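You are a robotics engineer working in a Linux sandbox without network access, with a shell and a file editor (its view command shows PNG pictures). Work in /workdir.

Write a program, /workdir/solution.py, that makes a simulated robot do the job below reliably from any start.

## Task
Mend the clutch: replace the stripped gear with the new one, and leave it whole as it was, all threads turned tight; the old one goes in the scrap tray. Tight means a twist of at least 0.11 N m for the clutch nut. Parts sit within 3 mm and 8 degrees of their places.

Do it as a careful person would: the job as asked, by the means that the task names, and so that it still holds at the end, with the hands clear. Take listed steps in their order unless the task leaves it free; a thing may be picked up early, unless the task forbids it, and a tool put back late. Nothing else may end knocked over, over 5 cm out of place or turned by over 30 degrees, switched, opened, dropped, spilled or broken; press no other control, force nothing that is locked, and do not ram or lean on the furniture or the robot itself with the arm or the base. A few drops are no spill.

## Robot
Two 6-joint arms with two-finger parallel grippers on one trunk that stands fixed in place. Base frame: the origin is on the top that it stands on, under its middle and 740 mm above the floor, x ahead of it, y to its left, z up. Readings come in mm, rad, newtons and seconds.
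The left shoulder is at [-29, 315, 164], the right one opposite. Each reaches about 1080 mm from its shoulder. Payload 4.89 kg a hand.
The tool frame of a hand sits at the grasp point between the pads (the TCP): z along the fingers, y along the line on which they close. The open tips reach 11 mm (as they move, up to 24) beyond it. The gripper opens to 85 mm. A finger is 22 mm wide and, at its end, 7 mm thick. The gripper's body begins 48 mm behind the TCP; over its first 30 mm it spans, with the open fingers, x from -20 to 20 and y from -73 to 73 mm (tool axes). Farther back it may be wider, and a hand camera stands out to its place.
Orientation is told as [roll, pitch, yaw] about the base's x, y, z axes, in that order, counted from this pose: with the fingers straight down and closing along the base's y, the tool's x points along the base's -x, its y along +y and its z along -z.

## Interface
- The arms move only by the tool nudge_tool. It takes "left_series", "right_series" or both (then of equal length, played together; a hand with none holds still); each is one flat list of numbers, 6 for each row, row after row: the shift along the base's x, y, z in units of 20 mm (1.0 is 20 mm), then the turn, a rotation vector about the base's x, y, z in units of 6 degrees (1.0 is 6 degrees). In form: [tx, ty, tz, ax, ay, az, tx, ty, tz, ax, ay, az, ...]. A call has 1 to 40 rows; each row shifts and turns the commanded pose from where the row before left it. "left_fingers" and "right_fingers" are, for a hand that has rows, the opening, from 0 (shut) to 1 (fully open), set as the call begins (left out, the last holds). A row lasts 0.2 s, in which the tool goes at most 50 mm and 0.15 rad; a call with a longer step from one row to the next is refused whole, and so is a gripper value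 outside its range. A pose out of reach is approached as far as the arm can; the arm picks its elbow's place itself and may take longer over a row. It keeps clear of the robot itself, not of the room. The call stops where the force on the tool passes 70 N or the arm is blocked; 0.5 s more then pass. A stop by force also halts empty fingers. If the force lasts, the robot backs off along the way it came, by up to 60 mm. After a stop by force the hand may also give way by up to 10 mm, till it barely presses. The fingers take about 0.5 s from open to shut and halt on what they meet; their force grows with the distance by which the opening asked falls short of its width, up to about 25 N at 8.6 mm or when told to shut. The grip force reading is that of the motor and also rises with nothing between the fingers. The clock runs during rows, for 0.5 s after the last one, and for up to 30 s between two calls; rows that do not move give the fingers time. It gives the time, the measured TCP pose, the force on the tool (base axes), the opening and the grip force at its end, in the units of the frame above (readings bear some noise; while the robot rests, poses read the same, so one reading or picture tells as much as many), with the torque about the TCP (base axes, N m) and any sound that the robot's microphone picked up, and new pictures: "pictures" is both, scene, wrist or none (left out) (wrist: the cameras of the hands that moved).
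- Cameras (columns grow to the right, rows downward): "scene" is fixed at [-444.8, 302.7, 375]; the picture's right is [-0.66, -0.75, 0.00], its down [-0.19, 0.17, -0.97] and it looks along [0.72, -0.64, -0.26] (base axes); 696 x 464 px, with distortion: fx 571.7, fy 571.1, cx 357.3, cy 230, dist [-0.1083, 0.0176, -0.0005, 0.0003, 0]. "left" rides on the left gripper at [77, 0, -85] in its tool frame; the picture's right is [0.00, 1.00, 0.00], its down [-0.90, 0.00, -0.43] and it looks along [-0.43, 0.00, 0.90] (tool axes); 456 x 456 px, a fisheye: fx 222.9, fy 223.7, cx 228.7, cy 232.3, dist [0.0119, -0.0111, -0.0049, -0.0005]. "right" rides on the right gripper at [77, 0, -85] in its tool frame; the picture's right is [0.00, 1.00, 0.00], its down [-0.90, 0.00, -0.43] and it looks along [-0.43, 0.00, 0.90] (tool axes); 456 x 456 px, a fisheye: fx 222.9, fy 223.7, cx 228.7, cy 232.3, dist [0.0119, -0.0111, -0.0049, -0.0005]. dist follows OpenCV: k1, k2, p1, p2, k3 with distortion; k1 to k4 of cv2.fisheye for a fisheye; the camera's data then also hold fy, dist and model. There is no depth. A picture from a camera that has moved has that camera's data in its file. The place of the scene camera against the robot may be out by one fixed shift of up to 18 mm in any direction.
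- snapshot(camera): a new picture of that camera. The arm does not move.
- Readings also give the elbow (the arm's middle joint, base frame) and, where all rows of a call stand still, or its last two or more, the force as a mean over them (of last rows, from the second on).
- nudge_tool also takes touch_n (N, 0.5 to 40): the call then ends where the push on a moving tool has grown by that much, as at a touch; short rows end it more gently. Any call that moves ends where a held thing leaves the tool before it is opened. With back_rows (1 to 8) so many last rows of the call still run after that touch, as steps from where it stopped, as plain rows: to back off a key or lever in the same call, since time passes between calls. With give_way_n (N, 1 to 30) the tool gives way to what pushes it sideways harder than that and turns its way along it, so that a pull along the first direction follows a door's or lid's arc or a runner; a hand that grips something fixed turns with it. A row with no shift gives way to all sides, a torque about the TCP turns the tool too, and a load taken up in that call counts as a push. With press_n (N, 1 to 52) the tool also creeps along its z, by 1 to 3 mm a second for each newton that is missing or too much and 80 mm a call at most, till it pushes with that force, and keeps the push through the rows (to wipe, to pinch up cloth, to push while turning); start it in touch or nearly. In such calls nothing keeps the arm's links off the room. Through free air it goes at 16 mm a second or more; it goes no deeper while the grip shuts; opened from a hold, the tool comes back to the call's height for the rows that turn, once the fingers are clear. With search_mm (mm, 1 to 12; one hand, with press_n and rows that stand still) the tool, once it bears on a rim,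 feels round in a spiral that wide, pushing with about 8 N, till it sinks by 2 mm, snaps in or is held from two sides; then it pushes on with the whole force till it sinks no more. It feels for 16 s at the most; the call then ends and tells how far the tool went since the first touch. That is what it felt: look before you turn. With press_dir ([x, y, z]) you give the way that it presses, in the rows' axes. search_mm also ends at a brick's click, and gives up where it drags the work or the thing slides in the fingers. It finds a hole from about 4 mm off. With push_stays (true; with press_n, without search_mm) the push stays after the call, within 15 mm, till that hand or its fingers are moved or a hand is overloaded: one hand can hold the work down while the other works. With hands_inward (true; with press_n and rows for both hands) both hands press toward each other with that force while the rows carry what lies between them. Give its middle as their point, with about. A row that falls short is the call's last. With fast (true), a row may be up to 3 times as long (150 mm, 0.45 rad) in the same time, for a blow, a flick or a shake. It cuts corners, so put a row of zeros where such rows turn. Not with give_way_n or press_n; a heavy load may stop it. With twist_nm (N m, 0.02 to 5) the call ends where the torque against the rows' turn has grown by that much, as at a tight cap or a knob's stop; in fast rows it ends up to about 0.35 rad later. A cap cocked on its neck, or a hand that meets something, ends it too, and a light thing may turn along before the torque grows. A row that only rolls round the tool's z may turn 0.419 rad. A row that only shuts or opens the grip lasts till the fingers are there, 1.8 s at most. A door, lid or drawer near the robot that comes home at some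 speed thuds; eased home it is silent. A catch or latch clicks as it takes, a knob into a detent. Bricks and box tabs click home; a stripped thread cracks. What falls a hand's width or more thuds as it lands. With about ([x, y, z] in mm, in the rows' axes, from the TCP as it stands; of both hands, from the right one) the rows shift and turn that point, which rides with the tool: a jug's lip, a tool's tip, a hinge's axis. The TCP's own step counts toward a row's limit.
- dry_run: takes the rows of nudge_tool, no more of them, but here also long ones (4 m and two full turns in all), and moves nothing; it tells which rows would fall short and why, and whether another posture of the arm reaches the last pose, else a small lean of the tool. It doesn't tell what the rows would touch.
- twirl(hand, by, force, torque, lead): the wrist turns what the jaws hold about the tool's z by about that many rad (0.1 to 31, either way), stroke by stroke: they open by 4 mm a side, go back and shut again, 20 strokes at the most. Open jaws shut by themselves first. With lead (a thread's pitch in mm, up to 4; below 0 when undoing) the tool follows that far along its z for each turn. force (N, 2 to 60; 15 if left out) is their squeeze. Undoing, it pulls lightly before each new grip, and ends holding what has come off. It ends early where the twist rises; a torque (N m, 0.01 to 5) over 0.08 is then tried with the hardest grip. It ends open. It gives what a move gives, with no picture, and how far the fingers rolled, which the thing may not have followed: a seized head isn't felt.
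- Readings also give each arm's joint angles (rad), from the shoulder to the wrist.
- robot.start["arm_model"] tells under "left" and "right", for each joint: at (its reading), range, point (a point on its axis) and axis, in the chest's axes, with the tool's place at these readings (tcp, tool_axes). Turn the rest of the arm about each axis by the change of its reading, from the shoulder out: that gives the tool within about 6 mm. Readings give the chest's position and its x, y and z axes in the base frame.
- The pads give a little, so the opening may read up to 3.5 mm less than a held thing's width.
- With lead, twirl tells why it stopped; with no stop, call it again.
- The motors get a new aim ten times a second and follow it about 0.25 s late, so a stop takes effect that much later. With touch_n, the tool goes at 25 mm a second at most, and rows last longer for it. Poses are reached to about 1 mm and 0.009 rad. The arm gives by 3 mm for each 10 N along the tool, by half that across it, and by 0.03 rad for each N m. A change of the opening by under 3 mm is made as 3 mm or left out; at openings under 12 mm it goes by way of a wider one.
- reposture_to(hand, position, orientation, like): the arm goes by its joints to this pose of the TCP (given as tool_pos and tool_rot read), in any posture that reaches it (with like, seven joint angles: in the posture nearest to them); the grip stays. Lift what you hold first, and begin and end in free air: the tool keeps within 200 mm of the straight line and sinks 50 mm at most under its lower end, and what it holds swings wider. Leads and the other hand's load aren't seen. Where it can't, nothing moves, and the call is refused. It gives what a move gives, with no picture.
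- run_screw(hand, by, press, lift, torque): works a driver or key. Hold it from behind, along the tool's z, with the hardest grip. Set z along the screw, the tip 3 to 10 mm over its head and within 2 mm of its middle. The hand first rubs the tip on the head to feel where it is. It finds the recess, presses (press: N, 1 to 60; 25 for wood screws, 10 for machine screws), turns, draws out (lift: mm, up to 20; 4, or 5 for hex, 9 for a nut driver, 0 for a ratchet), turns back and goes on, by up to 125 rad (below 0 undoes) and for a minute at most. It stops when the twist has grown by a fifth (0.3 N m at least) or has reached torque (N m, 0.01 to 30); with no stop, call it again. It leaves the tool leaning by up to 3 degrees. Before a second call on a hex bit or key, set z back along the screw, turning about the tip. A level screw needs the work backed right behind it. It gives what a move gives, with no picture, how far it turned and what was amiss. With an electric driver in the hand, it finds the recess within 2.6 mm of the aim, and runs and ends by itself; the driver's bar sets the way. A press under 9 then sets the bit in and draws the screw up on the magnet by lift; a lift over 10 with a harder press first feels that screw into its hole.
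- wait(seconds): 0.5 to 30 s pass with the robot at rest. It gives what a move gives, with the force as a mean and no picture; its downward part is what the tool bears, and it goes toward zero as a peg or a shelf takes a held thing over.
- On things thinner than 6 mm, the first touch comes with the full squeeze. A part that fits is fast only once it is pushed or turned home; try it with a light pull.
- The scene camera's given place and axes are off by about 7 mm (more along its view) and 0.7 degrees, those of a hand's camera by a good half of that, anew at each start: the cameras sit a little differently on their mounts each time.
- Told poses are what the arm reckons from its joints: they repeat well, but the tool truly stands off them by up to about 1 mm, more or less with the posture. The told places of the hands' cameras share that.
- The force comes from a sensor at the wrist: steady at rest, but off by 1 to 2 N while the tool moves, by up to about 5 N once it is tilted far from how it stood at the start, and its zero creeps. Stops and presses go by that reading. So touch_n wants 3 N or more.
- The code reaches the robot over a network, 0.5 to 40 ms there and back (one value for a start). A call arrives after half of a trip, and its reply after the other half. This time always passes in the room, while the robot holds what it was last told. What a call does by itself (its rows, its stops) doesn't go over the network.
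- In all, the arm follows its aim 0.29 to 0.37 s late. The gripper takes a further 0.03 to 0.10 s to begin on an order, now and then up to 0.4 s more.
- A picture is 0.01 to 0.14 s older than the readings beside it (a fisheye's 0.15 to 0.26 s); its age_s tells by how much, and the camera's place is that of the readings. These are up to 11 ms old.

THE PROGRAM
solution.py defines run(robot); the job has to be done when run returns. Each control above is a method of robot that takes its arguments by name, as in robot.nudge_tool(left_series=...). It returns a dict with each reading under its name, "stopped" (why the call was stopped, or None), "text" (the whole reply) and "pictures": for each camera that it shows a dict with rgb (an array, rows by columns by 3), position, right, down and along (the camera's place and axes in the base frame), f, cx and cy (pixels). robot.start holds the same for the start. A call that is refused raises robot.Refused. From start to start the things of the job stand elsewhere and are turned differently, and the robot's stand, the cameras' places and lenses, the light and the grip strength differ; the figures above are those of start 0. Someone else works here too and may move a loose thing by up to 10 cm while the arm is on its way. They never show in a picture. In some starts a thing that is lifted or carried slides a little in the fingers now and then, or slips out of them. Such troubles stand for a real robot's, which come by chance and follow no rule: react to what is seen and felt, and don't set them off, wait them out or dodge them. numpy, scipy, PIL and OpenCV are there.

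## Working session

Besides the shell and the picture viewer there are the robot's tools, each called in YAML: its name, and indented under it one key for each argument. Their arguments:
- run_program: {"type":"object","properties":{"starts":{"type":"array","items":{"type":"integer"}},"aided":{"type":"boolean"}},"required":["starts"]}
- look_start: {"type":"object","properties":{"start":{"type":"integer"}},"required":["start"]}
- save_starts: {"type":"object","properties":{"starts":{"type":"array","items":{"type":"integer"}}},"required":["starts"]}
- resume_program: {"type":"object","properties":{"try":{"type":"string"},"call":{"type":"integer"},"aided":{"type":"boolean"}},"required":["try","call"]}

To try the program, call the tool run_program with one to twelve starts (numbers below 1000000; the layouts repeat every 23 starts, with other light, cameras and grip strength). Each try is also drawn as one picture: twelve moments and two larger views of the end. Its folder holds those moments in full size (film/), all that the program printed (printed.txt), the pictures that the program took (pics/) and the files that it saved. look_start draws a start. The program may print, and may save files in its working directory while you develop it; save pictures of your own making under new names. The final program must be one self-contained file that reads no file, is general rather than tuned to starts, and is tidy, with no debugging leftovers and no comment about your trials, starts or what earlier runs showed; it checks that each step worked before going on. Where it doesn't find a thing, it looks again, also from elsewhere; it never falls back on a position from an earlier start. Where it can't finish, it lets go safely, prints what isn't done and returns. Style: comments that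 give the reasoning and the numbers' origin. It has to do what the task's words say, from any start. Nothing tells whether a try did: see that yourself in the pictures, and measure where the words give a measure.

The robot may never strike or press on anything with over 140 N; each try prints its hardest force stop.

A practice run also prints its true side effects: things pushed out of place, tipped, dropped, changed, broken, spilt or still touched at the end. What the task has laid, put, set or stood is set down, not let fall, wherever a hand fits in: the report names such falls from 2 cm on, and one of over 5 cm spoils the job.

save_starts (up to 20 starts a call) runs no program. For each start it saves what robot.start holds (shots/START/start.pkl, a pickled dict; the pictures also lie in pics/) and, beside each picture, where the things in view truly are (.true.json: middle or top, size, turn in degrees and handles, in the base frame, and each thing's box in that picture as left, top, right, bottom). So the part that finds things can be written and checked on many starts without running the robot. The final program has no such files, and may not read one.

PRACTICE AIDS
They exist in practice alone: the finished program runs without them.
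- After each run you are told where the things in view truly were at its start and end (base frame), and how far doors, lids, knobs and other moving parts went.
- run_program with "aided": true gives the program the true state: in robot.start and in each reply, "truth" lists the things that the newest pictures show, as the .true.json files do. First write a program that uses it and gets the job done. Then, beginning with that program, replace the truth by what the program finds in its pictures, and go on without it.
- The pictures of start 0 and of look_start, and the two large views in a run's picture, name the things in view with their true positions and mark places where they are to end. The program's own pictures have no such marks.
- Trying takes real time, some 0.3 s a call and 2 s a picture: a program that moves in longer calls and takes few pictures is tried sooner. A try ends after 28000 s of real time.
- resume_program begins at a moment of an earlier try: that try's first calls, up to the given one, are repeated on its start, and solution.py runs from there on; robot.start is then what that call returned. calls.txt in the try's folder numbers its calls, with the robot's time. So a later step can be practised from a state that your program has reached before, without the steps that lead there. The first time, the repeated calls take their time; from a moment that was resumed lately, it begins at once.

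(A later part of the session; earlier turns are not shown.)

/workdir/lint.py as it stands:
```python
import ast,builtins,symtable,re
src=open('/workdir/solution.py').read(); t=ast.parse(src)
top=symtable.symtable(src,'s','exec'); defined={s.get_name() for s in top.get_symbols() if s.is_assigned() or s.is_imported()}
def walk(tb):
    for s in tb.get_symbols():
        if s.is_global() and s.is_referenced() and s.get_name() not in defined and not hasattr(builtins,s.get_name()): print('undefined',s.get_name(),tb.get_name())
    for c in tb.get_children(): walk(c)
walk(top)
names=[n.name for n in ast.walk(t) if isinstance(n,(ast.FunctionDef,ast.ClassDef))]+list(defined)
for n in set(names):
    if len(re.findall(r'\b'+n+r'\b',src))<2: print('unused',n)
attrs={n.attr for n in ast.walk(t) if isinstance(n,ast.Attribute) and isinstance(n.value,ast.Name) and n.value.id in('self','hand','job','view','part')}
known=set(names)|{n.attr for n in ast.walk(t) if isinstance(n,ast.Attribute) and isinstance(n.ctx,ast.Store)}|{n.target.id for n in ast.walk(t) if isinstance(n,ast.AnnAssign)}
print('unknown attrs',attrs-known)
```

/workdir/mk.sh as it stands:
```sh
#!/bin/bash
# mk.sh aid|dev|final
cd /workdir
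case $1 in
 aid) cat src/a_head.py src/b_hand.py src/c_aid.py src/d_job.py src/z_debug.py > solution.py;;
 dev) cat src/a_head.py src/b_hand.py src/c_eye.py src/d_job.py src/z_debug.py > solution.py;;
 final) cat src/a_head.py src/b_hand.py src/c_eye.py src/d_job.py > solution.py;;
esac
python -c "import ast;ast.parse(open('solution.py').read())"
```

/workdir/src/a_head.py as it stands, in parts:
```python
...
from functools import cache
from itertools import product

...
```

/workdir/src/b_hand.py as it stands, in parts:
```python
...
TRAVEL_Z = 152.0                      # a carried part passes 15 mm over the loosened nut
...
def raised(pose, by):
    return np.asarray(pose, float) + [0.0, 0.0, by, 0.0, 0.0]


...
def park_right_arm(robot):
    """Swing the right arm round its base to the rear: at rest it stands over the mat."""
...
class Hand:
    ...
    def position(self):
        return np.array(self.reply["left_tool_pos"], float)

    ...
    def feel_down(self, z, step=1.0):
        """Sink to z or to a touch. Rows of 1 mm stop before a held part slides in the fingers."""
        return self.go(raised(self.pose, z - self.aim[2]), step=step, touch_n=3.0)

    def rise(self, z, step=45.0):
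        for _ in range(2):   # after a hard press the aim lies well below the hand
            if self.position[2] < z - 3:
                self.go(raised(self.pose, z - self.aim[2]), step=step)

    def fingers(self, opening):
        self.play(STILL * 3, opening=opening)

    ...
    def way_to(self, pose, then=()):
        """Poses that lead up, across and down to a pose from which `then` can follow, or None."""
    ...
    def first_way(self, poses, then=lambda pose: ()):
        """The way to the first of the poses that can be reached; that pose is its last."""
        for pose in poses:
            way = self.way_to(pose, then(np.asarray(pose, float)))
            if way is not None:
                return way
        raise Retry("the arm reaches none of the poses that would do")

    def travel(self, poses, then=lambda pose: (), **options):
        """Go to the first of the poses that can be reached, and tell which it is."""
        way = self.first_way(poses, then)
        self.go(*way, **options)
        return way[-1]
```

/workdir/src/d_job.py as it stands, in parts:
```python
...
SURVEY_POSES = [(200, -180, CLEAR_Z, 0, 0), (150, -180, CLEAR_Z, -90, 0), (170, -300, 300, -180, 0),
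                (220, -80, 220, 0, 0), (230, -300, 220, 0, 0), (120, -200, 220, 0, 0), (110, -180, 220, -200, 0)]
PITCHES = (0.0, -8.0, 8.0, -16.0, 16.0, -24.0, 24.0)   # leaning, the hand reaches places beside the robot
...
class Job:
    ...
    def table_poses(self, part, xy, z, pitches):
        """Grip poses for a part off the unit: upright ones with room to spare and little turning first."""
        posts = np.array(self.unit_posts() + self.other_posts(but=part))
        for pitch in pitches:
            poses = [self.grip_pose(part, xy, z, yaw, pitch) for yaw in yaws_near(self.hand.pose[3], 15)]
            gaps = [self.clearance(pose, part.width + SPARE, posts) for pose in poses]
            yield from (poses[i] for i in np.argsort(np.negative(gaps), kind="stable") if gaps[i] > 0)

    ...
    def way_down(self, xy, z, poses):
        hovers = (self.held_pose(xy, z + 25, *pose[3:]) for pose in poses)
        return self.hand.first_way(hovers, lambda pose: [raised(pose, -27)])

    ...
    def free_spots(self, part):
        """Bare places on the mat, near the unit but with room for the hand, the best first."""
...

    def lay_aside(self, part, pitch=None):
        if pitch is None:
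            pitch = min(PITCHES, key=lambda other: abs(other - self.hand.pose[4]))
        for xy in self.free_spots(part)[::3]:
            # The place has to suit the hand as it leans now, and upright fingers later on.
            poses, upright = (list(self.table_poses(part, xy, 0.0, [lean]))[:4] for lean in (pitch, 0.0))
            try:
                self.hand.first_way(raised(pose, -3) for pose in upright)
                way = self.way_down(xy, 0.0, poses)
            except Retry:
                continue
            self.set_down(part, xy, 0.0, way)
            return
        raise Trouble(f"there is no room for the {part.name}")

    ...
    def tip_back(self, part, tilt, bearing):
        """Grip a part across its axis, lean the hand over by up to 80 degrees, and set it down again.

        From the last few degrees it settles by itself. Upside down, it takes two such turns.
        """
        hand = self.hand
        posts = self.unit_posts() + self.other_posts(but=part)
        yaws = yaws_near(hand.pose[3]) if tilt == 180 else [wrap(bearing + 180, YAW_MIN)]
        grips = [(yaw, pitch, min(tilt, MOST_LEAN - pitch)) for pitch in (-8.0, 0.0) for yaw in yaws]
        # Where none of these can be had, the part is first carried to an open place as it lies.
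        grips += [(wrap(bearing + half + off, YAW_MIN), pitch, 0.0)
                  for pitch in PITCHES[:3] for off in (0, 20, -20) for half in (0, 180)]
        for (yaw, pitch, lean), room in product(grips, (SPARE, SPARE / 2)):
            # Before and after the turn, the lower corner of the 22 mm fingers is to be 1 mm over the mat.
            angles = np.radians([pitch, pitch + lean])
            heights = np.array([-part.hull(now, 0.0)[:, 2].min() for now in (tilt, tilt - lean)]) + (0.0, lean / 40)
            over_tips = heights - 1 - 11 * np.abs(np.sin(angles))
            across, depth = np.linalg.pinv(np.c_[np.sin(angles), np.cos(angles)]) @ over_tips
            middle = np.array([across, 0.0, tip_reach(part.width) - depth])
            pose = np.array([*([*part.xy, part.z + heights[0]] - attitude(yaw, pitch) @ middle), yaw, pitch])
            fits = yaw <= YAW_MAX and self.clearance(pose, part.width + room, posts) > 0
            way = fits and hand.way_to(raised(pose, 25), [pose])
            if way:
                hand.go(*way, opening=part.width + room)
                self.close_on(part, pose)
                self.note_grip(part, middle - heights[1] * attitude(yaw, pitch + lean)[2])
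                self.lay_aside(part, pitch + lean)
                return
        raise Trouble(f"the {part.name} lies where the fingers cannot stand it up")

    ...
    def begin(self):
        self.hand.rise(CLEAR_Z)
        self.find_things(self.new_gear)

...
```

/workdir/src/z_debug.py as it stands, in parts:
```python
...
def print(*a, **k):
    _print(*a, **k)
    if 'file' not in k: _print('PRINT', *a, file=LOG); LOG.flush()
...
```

```bash
cd /workdir && python - <<'E'
s=open('src/d_job.py').read()
def rep(old,new):
    global s
    assert s.count(old)==1,old
    s=s.replace(old,new)
rep('''    def lay_aside(self, part, pitch=None):
        if pitch is None:
            pitch = min(PITCHES, key=lambda other: abs(other - self.hand.pose[4]))
        for xy in self.free_spots(part)[::3]:
            # The place has to suit the hand as it leans now, and upright fingers later on.
            poses, upright = (list(self.table_poses(part, xy, 0.0, [lean]))[:4] for lean in (pitch, 0.0))
            try:
                self.hand.first_way(raised(pose, -3) for pose in upright)
                way = self.way_down(xy, 0.0, poses)
''','''    def lay_aside(self, part, pitches=()):
        pitches = pitches or [min(PITCHES, key=lambda other: abs(other - self.hand.pose[4]))]
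        for pitch, xy in product(pitches, self.free_spots(part)[::3]):
            # The place has to suit the hand as it leans now, and upright fingers later on.
            try:
                way = self.way_down(xy, 0.0, islice(self.table_poses(part, xy, 0.0, [pitch]), 6))
                self.hand.first_way(raised(pose, -3) for pose in islice(self.table_poses(part, xy, 0.0, [0.0]), 4))
''')
rep('''                self.lay_aside(part, pitch + lean)
''','''                # Where the wrist has no room for the whole turn, a part still rights itself from 30 degrees.
                self.lay_aside(part, [pitch + share * lean for share in (1.0, 0.9, 0.8)])
''')
open('src/d_job.py','w').write(s)
s=open('src/a_head.py').read()
s=s.replace('from itertools import product','from itertools import islice, product')
open('src/a_head.py','w').write(s)
E
./mk.sh final; python lint.py
cat > src/t_lean.py <<'E'

def run(robot):
    job = Job(robot); hand = job.hand; part = job.spring
    park_right_arm(robot); job.begin()
    hand.fingers(11)
    for other in (job.nut, job.plate):
        other.xy = job.free_spots(other)[0]
    spots = job.free_spots(part)[::3]
    for lean in (70.0, 62.0, 54.0):
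        good = []
        for k, xy in enumerate(spots):
            for pose in islice(job.table_poses(part, xy, 0.0, [lean]), 6):
                if hand.way_to(raised(pose, 25), [raised(pose, -2)]):
                    good.append(pose); break
            if len(good) >= 12: break
        print(lean, len(good), 'of', k + 1, end=': ')
        for pose in good[:1] + good[-1:] if lean < 70 else []:
            try:
                hand.travel([raised(pose, 25)])
                t = hand.feel_down(pose[2] + 2, step=3.0)
                print(np.round(pose[[0, 1, 3]]).astype(int).tolist(), f'TOUCH {hand.position[2] - pose[2]:.0f}' if t else '', end='')
            except Retry as e:
                print(np.round(pose).tolist(), 'FAIL', e, end=' ')
            hand.rise(TRAVEL_Z)
        print()
    hand.travel([SURVEY_POSES[0]])
E
cat src/a_head.py src/b_hand.py src/c_eye.py src/d_job.py src/t_lean.py > solution.py
```

```text
unknown attrs set()
```

run_program:
  starts: [8,12,16,18,22,17]
  aided: true

```text
start 8: the program ran to its end; ended at 104 s after 459 calls; force stops 0; side effects: none; picture: runs/048_start8/film.png
truly, at the start (base frame, mm): drive unit middle [5.0, -154.0, 51.0], turned -70.0 degrees; new gear middle [30.0, -270.0, 17.0], turned -101.0 degrees; pressure plate middle [5.0, -155.0, 71.0], turned -70.0 degrees; clutch nut middle [5.0, -155.0, 98.0], turned -70.0 degrees; stripped gear middle [5.0, -155.0, 62.0], turned -70.0 degrees; scrap tray top [205.0, -205.0, 4.0], turned -158.0 degrees; leaflet middle [379.0, -240.0, 133.0], turned -90.0 degrees; scrap tray middle [205.0, -205.0, 11.0], turned -158.0 degrees
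truly, at the end (base frame, mm): drive unit middle [5.0, -154.0, 51.0], turned -70.0 degrees; new gear middle [30.0, -270.0, 17.0], turned -101.0 degrees; pressure plate middle [5.0, -155.0, 71.0], turned -70.0 degrees; clutch nut middle [5.0, -155.0, 98.0], turned -70.0 degrees; stripped gear middle [5.0, -155.0, 62.0], turned -70.0 degrees; scrap tray top [205.0, -205.0, 4.0], turned -158.0 degrees; leaflet middle [379.0, -240.0, 133.0], turned -90.0 degrees; scrap tray middle [205.0, -205.0, 11.0], turned -158.0 degrees; gear stand middle [30.0, -270.0, 9.0], turned -101.0 degrees
70.0 0 of 90: 
62.0 12 of 40: [166, -51, -100] [66, -124, -40] TOUCH 6
54.0 12 of 16: [91, -216, -55] [202, -29, -85]

start 12: the program ran to its end; ended at 118 s after 1440 calls; force stops 0; side effects: none; picture: runs/048_start12/film.png
truly, at the start (base frame, mm): drive unit middle [60.0, -130.0, 51.0], turned -74.0 degrees; new gear middle [253.0, -245.0, 17.0], turned -124.0 degrees; pressure plate middle [60.0, -131.0, 71.0], turned -74.0 degrees; clutch spring middle [60.0, -131.0, 85.0], turned -74.0 degrees; clutch nut middle [60.0, -131.0, 98.0], turned -74.0 degrees; stripped gear middle [60.0, -131.0, 62.0], turned -74.0 degrees; scrap tray top [238.0, -102.0, 4.0], turned 98.0 degrees; leaflet middle [429.0, -190.0, 133.0], turned -90.0 degrees; gear stand middle [253.0, -245.0, 9.0], turned -124.0 degrees; scrap tray middle [238.0, -102.0, 11.0], turned 98.0 degrees
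truly, at the end (base frame, mm): drive unit middle [60.0, -130.0, 51.0], turned -74.0 degrees; new gear middle [253.0, -245.0, 17.0], turned -124.0 degrees; pressure plate middle [60.0, -131.0, 71.0], turned -74.0 degrees; clutch nut middle [60.0, -131.0, 98.0], turned -74.0 degrees; stripped gear middle [60.0, -131.0, 62.0], turned -74.0 degrees; scrap tray top [237.0, -102.0, 4.0], turned 98.0 degrees; leaflet middle [429.0, -190.0, 133.0], turned -90.0 degrees; scrap tray middle [237.0, -102.0, 11.0], turned 98.0 degrees; gear stand middle [253.0, -245.0, 9.0], turned -124.0 degrees
70.0 0 of 120: 
62.0 12 of 60: [39, -239, -25] [126, -34, -40] 
54.0 12 of 13: [8, -215, -130] [75, -232, -40]

start 16: the program ran to its end; ended at 112 s after 577 calls; force stops 0; side effects: none; picture: runs/048_start16/film.png
truly, at the start (base frame, mm): drive unit middle [83.0, -141.0, 51.0], turned -101.0 degrees; new gear middle [216.0, -352.0, 17.0], turned -113.0 degrees; pressure plate middle [82.0, -143.0, 71.0], turned -101.0 degrees; clutch spring middle [82.0, -143.0, 85.0], turned -101.0 degrees; clutch nut middle [82.0, -143.0, 98.0], turned -101.0 degrees; stripped gear middle [82.0, -143.0, 62.0], turned -101.0 degrees; scrap tray top [205.0, -220.0, 4.0], turned 57.0 degrees; leaflet middle [407.0, -196.0, 133.0], turned -93.0 degrees; gear stand middle [216.0, -352.0, 9.0], turned -113.0 degrees; scrap tray middle [205.0, -220.0, 11.0], turned 57.0 degrees
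truly, at the end (base frame, mm): drive unit middle [83.0, -141.0, 51.0], turned -101.0 degrees; new gear middle [216.0, -352.0, 17.0], turned -113.0 degrees; pressure plate middle [82.0, -143.0, 71.0], turned -101.0 degrees; clutch spring middle [82.0, -143.0, 85.0], turned -101.0 degrees; clutch nut middle [82.0, -143.0, 98.0], turned -101.0 degrees; stripped gear middle [82.0, -143.0, 62.0], turned -101.0 degrees; scrap tray top [205.0, -220.0, 4.0], turned 57.0 degrees; leaflet middle [407.0, -196.0, 133.0], turned -93.0 degrees; scrap tray middle [205.0, -220.0, 11.0], turned 57.0 degrees; gear stand middle [216.0, -352.0, 9.0], turned -113.0 degrees
70.0 6 of 77: 
62.0 12 of 34: [226, -91, -100] [246, -21, -100] 
54.0 12 of 22: [8, -215, -130] [232, -69, -85]

start 18: the program ran to its end; ended at 113 s after 890 calls; force stops 0; side effects: none; picture: runs/048_start18/film.png
truly, at the start (base frame, mm): drive unit middle [103.0, -195.0, 51.0], turned -42.0 degrees; new gear middle [146.0, -307.0, 17.0], turned -83.0 degrees; pressure plate middle [104.0, -197.0, 71.0], turned -42.0 degrees; clutch spring middle [104.0, -197.0, 85.0], turned -42.0 degrees; clutch nut middle [104.0, -197.0, 98.0], turned -42.0 degrees; stripped gear middle [104.0, -197.0, 62.0], turned -42.0 degrees; scrap tray top [200.0, -25.0, 4.0], turned -90.0 degrees; leaflet middle [398.0, -162.0, 133.0], turned -89.0 degrees; scrap tray middle [200.0, -25.0, 11.0], turned -90.0 degrees
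truly, at the end (base frame, mm): drive unit middle [103.0, -195.0, 51.0], turned -42.0 degrees; new gear middle [146.0, -307.0, 17.0], turned -83.0 degrees; pressure plate middle [104.0, -197.0, 71.0], turned -42.0 degrees; clutch nut middle [104.0, -197.0, 98.0], turned -42.0 degrees; stripped gear middle [104.0, -197.0, 62.0], turned -42.0 degrees; scrap tray top [200.0, -25.0, 4.0], turned -90.0 degrees; leaflet middle [398.0, -162.0, 133.0], turned -89.0 degrees; gear stand middle [146.0, -307.0, 9.0], turned -83.0 degrees; scrap tray middle [200.0, -25.0, 11.0], turned -90.0 degrees
70.0 2 of 95: 
62.0 10 of 95: [222, -141, -85] [61, -78, 5] TOUCH 7
54.0 12 of 27: [8, -215, -130] [222, -129, -85]

start 22: the program ran to its end; ended at 130 s after 885 calls; force stops 0; side effects: none; picture: runs/048_start22/film.png
truly, at the start (base frame, mm): drive unit middle [62.0, -178.0, 51.0], turned -40.0 degrees; new gear middle [208.0, -378.0, 17.0], turned -107.0 degrees; pressure plate middle [63.0, -180.0, 71.0], turned -40.0 degrees; clutch spring middle [63.0, -180.0, 85.0], turned -40.0 degrees; clutch nut middle [63.0, -180.0, 98.0], turned -40.0 degrees; stripped gear middle [63.0, -180.0, 62.0], turned -40.0 degrees; scrap tray top [219.0, -136.0, 4.0], turned 174.0 degrees; leaflet middle [425.0, -229.0, 133.0], turned -88.0 degrees; scrap tray middle [219.0, -136.0, 11.0], turned 174.0 degrees; gear stand middle [208.0, -378.0, 9.0], turned -107.0 degrees; yellow plug middle [180.0, 253.0, 5.0], turned -90.0 degrees
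truly, at the end (base frame, mm): drive unit middle [62.0, -178.0, 51.0], turned -40.0 degrees; new gear middle [208.0, -378.0, 17.0], turned -107.0 degrees; pressure plate middle [63.0, -180.0, 71.0], turned -40.0 degrees; clutch spring middle [63.0, -180.0, 85.0], turned -40.0 degrees; clutch nut middle [63.0, -180.0, 98.0], turned -40.0 degrees; stripped gear middle [63.0, -180.0, 62.0], turned -40.0 degrees; scrap tray top [219.0, -136.0, 4.0], turned 174.0 degrees; scrap tray middle [219.0, -136.0, 11.0], turned 174.0 degrees; leaflet middle [425.0, -229.0, 133.0], turned -88.0 degrees; gear stand middle [208.0, -378.0, 9.0], turned -107.0 degrees
70.0 0 of 120: 
62.0 12 of 62: [172, -21, -85] TOUCH 6[91, -94, -10] 
54.0 12 of 17: [161, -236, -55] [227, -49, -100]

start 17: the program ran to its end; ended at 112 s after 756 calls; force stops 0; side effects: none; picture: runs/048_start17/film.png
truly, at the start (base frame, mm): drive unit middle [289.0, -310.0, 51.0], turned -88.0 degrees; new gear middle [151.0, -313.0, 17.0], turned -100.0 degrees; pressure plate middle [289.0, -312.0, 71.0], turned -88.0 degrees; clutch spring middle [289.0, -312.0, 85.0], turned -88.0 degrees; clutch nut middle [289.0, -312.0, 98.0], turned -88.0 degrees; stripped gear middle [289.0, -312.0, 62.0], turned -88.0 degrees; scrap tray top [173.0, -171.0, 4.0], turned -111.0 degrees; leaflet middle [429.0, -190.0, 133.0], turned -90.0 degrees; gear stand middle [151.0, -313.0, 9.0], turned -100.0 degrees
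truly, at the end (base frame, mm): drive unit middle [289.0, -310.0, 51.0], turned -88.0 degrees; new gear middle [151.0, -313.0, 17.0], turned -100.0 degrees; pressure plate middle [289.0, -312.0, 71.0], turned -88.0 degrees; clutch nut middle [289.0, -312.0, 98.0], turned -88.0 degrees; stripped gear middle [289.0, -312.0, 62.0], turned -88.0 degrees; scrap tray top [173.0, -171.0, 4.0], turned -111.0 degrees; scrap tray middle [173.0, -171.0, 11.0], turned -111.0 degrees; leaflet middle [429.0, -190.0, 133.0], turned -90.0 degrees; gear stand middle [151.0, -313.0, 9.0], turned -100.0 degrees
70.0 12 of 92: 
62.0 12 of 30: [271, -129, -115] [43, -182, -145] 
54.0 12 of 22: [225, -328, -220] [44, -211, -145]
```

```bash
cd /workdir && cat mk.sh && ./mk.sh final && python lint.py && wc solution.py && cat src/a_head.py src/b_hand.py
```

```text
#!/bin/bash
# mk.sh aid|dev|final
cd /workdir
case $1 in
 aid) cat src/a_head.py src/b_hand.py src/c_aid.py src/d_job.py src/z_debug.py > solution.py;;
 dev) cat src/a_head.py src/b_hand.py src/c_eye.py src/d_job.py src/z_debug.py > solution.py;;
 final) cat src/a_head.py src/b_hand.py src/c_eye.py src/d_job.py > solution.py;;
esac
python -c "import ast;ast.parse(open('solution.py').read())"
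unknown attrs set()
 1436  9172 73729 solution.py
"""Mend the slipper clutch with the left hand and its camera.

The clutch is a stack on the upright shaft of a loose drive unit: gear, pressure plate, spring and
nut. The hand undoes the nut, lays nut, spring and plate aside, sets the stripped gear in the tray,
stacks the new gear and the rest as the leaflet shows, and turns the nut tight. Each thing is
measured anew just before it is touched, and each step is confirmed by grip width, touch or twist.

Lengths are in mm, angles in degrees and forces in N, in the base frame unless said otherwise.
A pose of the hand is [x, y, z, yaw, pitch]: the TCP, the turn about the vertical, and the lean
about the line on which the fingers close.
"""
from dataclasses import dataclass, replace
from functools import cache
from itertools import islice, product

import cv2
import numpy as np
from scipy import ndimage, optimize
from scipy.spatial.transform import Rotation


class Trouble(Exception):
    """The job cannot go on."""


class Retry(Trouble):
    """A step went wrong in a way that a new look and a new try can mend."""


def unit_vector(degrees):
    return np.array([np.cos(np.radians(degrees)), np.sin(np.radians(degrees))])


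def wrap(degrees, low=-180.0):
    return (degrees - low) % 360.0 + low


def distance(a, b):
    return float(np.linalg.norm(np.asarray(a)[:2] - np.asarray(b)[:2]))


# ---------------------------------------------------------------------------------------------
# The hands
# ---------------------------------------------------------------------------------------------

FINGERS_DOWN = np.diag([-1.0, 1.0, -1.0])
ROW_UNITS = np.array([20.0, 20.0, 20.0, 6.0, 6.0, 6.0])
STILL = [[0.0] * 6]
# The last joint reads the first joint (52 to 86 degrees over the mat) plus the yaw, and ends at
# 175 degrees either way. That leaves these yaws with 5 degrees to spare.
YAW_MIN, YAW_MAX = -220.0, 80.0
TRAVEL_Z = 152.0                      # a carried part passes 15 mm over the loosened nut
CLEAR_Z = 330.0                       # the fingertips pass 40 mm over the leaflet
OPEN_PLACE = (200.0, -170.0, 220.0)   # far enough from the mast and the right arm for any yaw
LEFT_BASE = (60.0, 420.0)             # the first joint's axis in the arm's model
# Points on a ball as thick as the housings of the arm's wrist, rounded up to 110 mm.
WRIST_BALL = np.array([55 * np.array(way) / np.linalg.norm(way) for way in product((-1, 0, 1), repeat=3) if any(way)])


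def attitude(yaw, pitch=0.0):
    return Rotation.from_euler("xyz", [0.0, pitch, yaw], degrees=True).as_matrix() @ FINGERS_DOWN


def tip_reach(opening):
    """How far the fingertips stand beyond the TCP; they swing back on an arc as they open."""
    return float(np.interp(opening, [0, 22, 36, 49, 60, 85], [23.8, 24.0, 23.0, 21.0, 19.0, 10.8]))


def raised(pose, by):
    return np.asarray(pose, float) + [0.0, 0.0, by, 0.0, 0.0]


def roll_rows(degrees, step=23.0):
    """Rows that turn the upright hand about its own axis, which may go by up to 24 degrees a row."""
    count = int(abs(degrees) / step) + 1
    return [[0.0, 0.0, 0.0, 0.0, 0.0, degrees / count]] * count


@cache
def hand_points(opening):
    """Points that fill the fingers, the gripper's body, the wrist and the camera, in the tool frame."""
    tip, half = tip_reach(opening), opening / 2
    # Spans in x, y and z of one half of the hand, from the gripper's stated sizes, rounded up.
    boxes = [(-11, 11, half, half + 8, tip - 16, tip),         # fingertip
             (-13, 13, half, half + 18, tip - 36, tip - 16),   # finger
             (-20, 20, 0, half + 34, -48, tip - 36),           # knuckles
             (-30, 30, 0, 73, -80, -48),                       # body
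             (-40, 40, 0, 45, -200, -80),                      # wrist
             (30, 100, 0, 24, -100, -62)]                      # camera
    points = []
    for box in boxes:
        axes = [np.linspace(a, b, int((b - a) // 8) + 2) for a, b in zip(box[::2], box[1::2])]
        side = np.stack(np.meshgrid(*axes), -1).reshape(-1, 3)
        points += [side, side * [1, -1, 1]]
    return np.vstack(points)


def wrist_line(pose):
    """Points on the middle line of the left arm, from behind the gripper to the end of the forearm.

    By the arm's model, the links from the TCP back are 242, 100 and 127 mm long and square to each
    other, and the second runs 133 mm beside the arm's base. The line runs on past the first and the
    last joint, by 20 and 55 mm, for the caps of their housings.
    """
    along = attitude(*pose[3:])[:, 2]
    joint = pose[:3] - 242 * along
    x, y = joint[:2] - LEFT_BASE
    across = np.append(unit_vector(np.degrees(np.arctan2(y, x) + np.arcsin(133 / np.hypot(x, y))) + 90), 0.0)
    link = np.cross(across, along)
    corner = joint + 100 * link / np.linalg.norm(link)
    return np.vstack([np.linspace(joint - 20 * along, corner, 4), np.linspace(corner, corner + 182 * across, 6)])


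def park_right_arm(robot):
    """Swing the right arm round its base to the rear: at rest it stands over the mat."""
    base = np.array(robot.start["arm_model"]["right"]["point"][0][:2])

    def polar(reply):
        x, y, z = np.array(reply["right_tool_pos"]) - (*base, 0.0)
        return np.degrees(np.arctan2(y, x)), np.hypot(x, y), z

    bearing, radius, z = polar(robot.start)
    high = max(z, CLEAR_Z)
    # The hand starts close to the wall, so it stays drawn in until it has turned away from there.
    # Stretched to 650 mm, the upper arm then leans away from the mat. A bearing of -148 degrees
    # keeps the first joint 10 degrees short of its end.
    stations = np.array([(bearing, radius, z), (bearing, radius, high), (bearing, 320, high),
                         (-85, 320, high), (-148, 650, high)])
    for start, end in zip(stations, stations[1:]):
        count = int((np.abs(end - start) / (3.5, 30.0, 30.0)).max()) + 1   # rows of under 50 mm
        bearings, radii, heights = np.linspace(start, end, count + 1).T
        path = np.c_[radii[:, None] * unit_vector(bearings).T, heights, np.zeros((count + 1, 2)), bearings]
        # Nothing is known of the room on that side, so the hand feels its way and yields to a touch.
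        reply = robot.nudge_tool(right_series=(np.diff(path, axis=0) / ROW_UNITS).ravel().tolist(), touch_n=8.0)
        if reply["stopped"]:
            push = np.array(reply["right_wrist_force"])
            reply = robot.nudge_tool(right_series=[*(push / max(np.linalg.norm(push), 8.0)), 0.0, 0.0, 0.0])
            break
    if polar(reply)[0] > -100:   # short of this, the forearm is still in the left hand's way
        raise Trouble("the right arm cannot get out of the way")


class Hand:
    """The left hand. Rows shift the commanded pose, which no reading tells, so it is kept here."""

    def __init__(self, robot):
        self.robot = robot
        self.reply = robot.start
        self.held_width = None
        self.take_measured()

    @property
    def position(self):
        return np.array(self.reply["left_tool_pos"], float)

    @property
    def axes(self):
        return Rotation.from_euler("xyz", self.reply["left_tool_rot"]).as_matrix() @ FINGERS_DOWN

    @property
    def width(self):
        return self.reply["left_grip_width"]

    @property
    def force(self):
        return np.array(self.reply.get("left_mean force", self.reply["left_wrist_force"]), float)

    @property
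    def twist(self):
        return self.reply["left_ft_torque"][2]

    @property
    def pose(self):
        _, pitch, yaw = Rotation.from_matrix(self.aim_axes @ FINGERS_DOWN).as_euler("xyz", degrees=True)
        return np.array([*self.aim, wrap(yaw, YAW_MIN - 30), pitch])

    def take_measured(self):
        self.aim, self.aim_axes = self.position, self.axes

    def rows_to(self, poses, step, turn=7.5):
        """Rows through the poses, none longer than step (mm) and turn (degrees)."""
        rows, start, place, axes = [], self.pose, self.aim, self.aim_axes
        for goal in np.array(poses, float).reshape(-1, 5):
            change = goal - start
            count = int(max(np.linalg.norm(change[:3]) / step, np.linalg.norm(change[3:]) / turn)) + 1
            for k in range(1, count + 1):
                pose = start + change * k / count
                new_axes = attitude(*pose[3:])
                turning = Rotation.from_matrix(new_axes @ axes.T).as_rotvec(degrees=True)
                rows.append([*(pose[:3] - place), *turning])
                place, axes = pose[:3], new_axes
            start = goal
        return rows

    def play(self, rows, opening=None, picture=False, **options):
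        """Run rows of mm and degrees. Tells whether a touch or twist that was asked for ended them."""
        if opening is not None:
            options["left_fingers"] = min(opening / 85.0, 1.0)
            self.held_width = None
        rows = np.array(rows, float)
        for first in range(0, len(rows), 40):
            batch = rows[first:first + 40]
            last = first + 40 >= len(rows)
            self.reply = self.robot.nudge_tool(left_series=(batch / ROW_UNITS).ravel().tolist(),
                                               pictures="wrist" if picture and last else "none", **options)
            for row in batch:
                self.aim = self.aim + row[:3]
                self.aim_axes = Rotation.from_rotvec(row[3:], degrees=True).as_matrix() @ self.aim_axes
            stopped = self.reply["stopped"] or ""
            short = "out of reach" in self.reply["text"]
            # Poses are reached to about 1 mm; a larger gap means that the aim is not what was thought.
            if stopped or short or "press_n" in options or np.linalg.norm(self.position - self.aim) > 1.5:
                self.take_measured()
            if self.held_width is not None and self.width < self.held_width - 2:
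                self.held_width = None
                raise Retry("the part slipped out of the fingers")
            if short or "leant on" in self.reply["text"]:
                raise Retry("the arm fell short of its pose" if short else "the arm brushed against something")
            if stopped:
                if " asked" in stopped:
                    return True
                raise Retry(f"a move was stopped ({stopped})")
        return False

    def go(self, *poses, step=45.0, **options):
        """Move through the poses, in rows a little under the limits of 50 mm and 8.6 degrees."""
        gentle = self.held_width is not None   # brisk turns shift a part in the fingers
        rows = self.rows_to(poses, min(step, 25.0) if gentle else step, 5.0 if gentle else 7.5)
        return self.play(rows, **options)

    def settle(self, pose, within=0.45):
        """Go to a pose and take out what the readings show to be left of the sideways error."""
        self.go(pose)
        for _ in range(3):
            if distance(self.position, pose) < within:
                break
            self.aim = self.position
            self.go(pose)

    def feel_down(self, z, step=1.0):
        """Sink to z or to a touch. Rows of 1 mm stop before a held part slides in the fingers."""
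        return self.go(raised(self.pose, z - self.aim[2]), step=step, touch_n=3.0)

    def rise(self, z, step=45.0):
        for _ in range(2):   # after a hard press the aim lies well below the hand
            if self.position[2] < z - 3:
                self.go(raised(self.pose, z - self.aim[2]), step=step)

    def fingers(self, opening):
        self.play(STILL * 3, opening=opening)

    def weigh(self):
        """The load that hangs on the hand, plus the sensor's zero."""
        self.play(STILL * 3)
        return -self.force[2]

    def picture(self):
        """The arm lags by up to 0.37 s and the picture by 0.26 s, so rest before taking it."""
        self.play(STILL, picture=True)
        return self.reply["pictures"]["left"]

    def reaches(self, *poses):
        rows = np.array(self.rows_to(poses, step=2000.0, turn=45.0)) / ROW_UNITS
        return "every row is in reach" in self.robot.dry_run(left_series=rows.ravel().tolist())["text"]

    def way_to(self, pose, then=()):
        """Poses that lead up, across and down to a pose from which `then` can follow, or None."""
        here, pose = self.pose, np.asarray(pose, float)
        if distance(here, pose) < 8 and np.abs(here - pose)[3:].max() < 3:
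            ways = [[pose]]
        else:
            up, over = (raised(p, max(TRAVEL_Z - p[2], 0.0)) for p in (here, pose))
            # A hand that leans far over sweeps a wide circle, so it travels upright.
            out, back = ([p] if p[4] < 30 else [p, p * [1, 1, 1, 1, 0]] for p in (up, over))
            detour = [[*OPEN_PLACE, *p[3:]] for p in (out[-1], back[-1])]
            ways = [[*out, *between, *back[::-1], pose] for between in ([], detour)]
        return next((way for way in ways if self.reaches(*way, *then)), None)

    def first_way(self, poses, then=lambda pose: ()):
        """The way to the first of the poses that can be reached; that pose is its last."""
        for pose in poses:
            way = self.way_to(pose, then(np.asarray(pose, float)))
            if way is not None:
                return way
        raise Retry("the arm reaches none of the poses that would do")

    def travel(self, poses, then=lambda pose: (), **options):
        """Go to the first of the poses that can be reached, and tell which it is."""
        way = self.first_way(poses, then)
        self.go(*way, **options)
        return way[-1]
```

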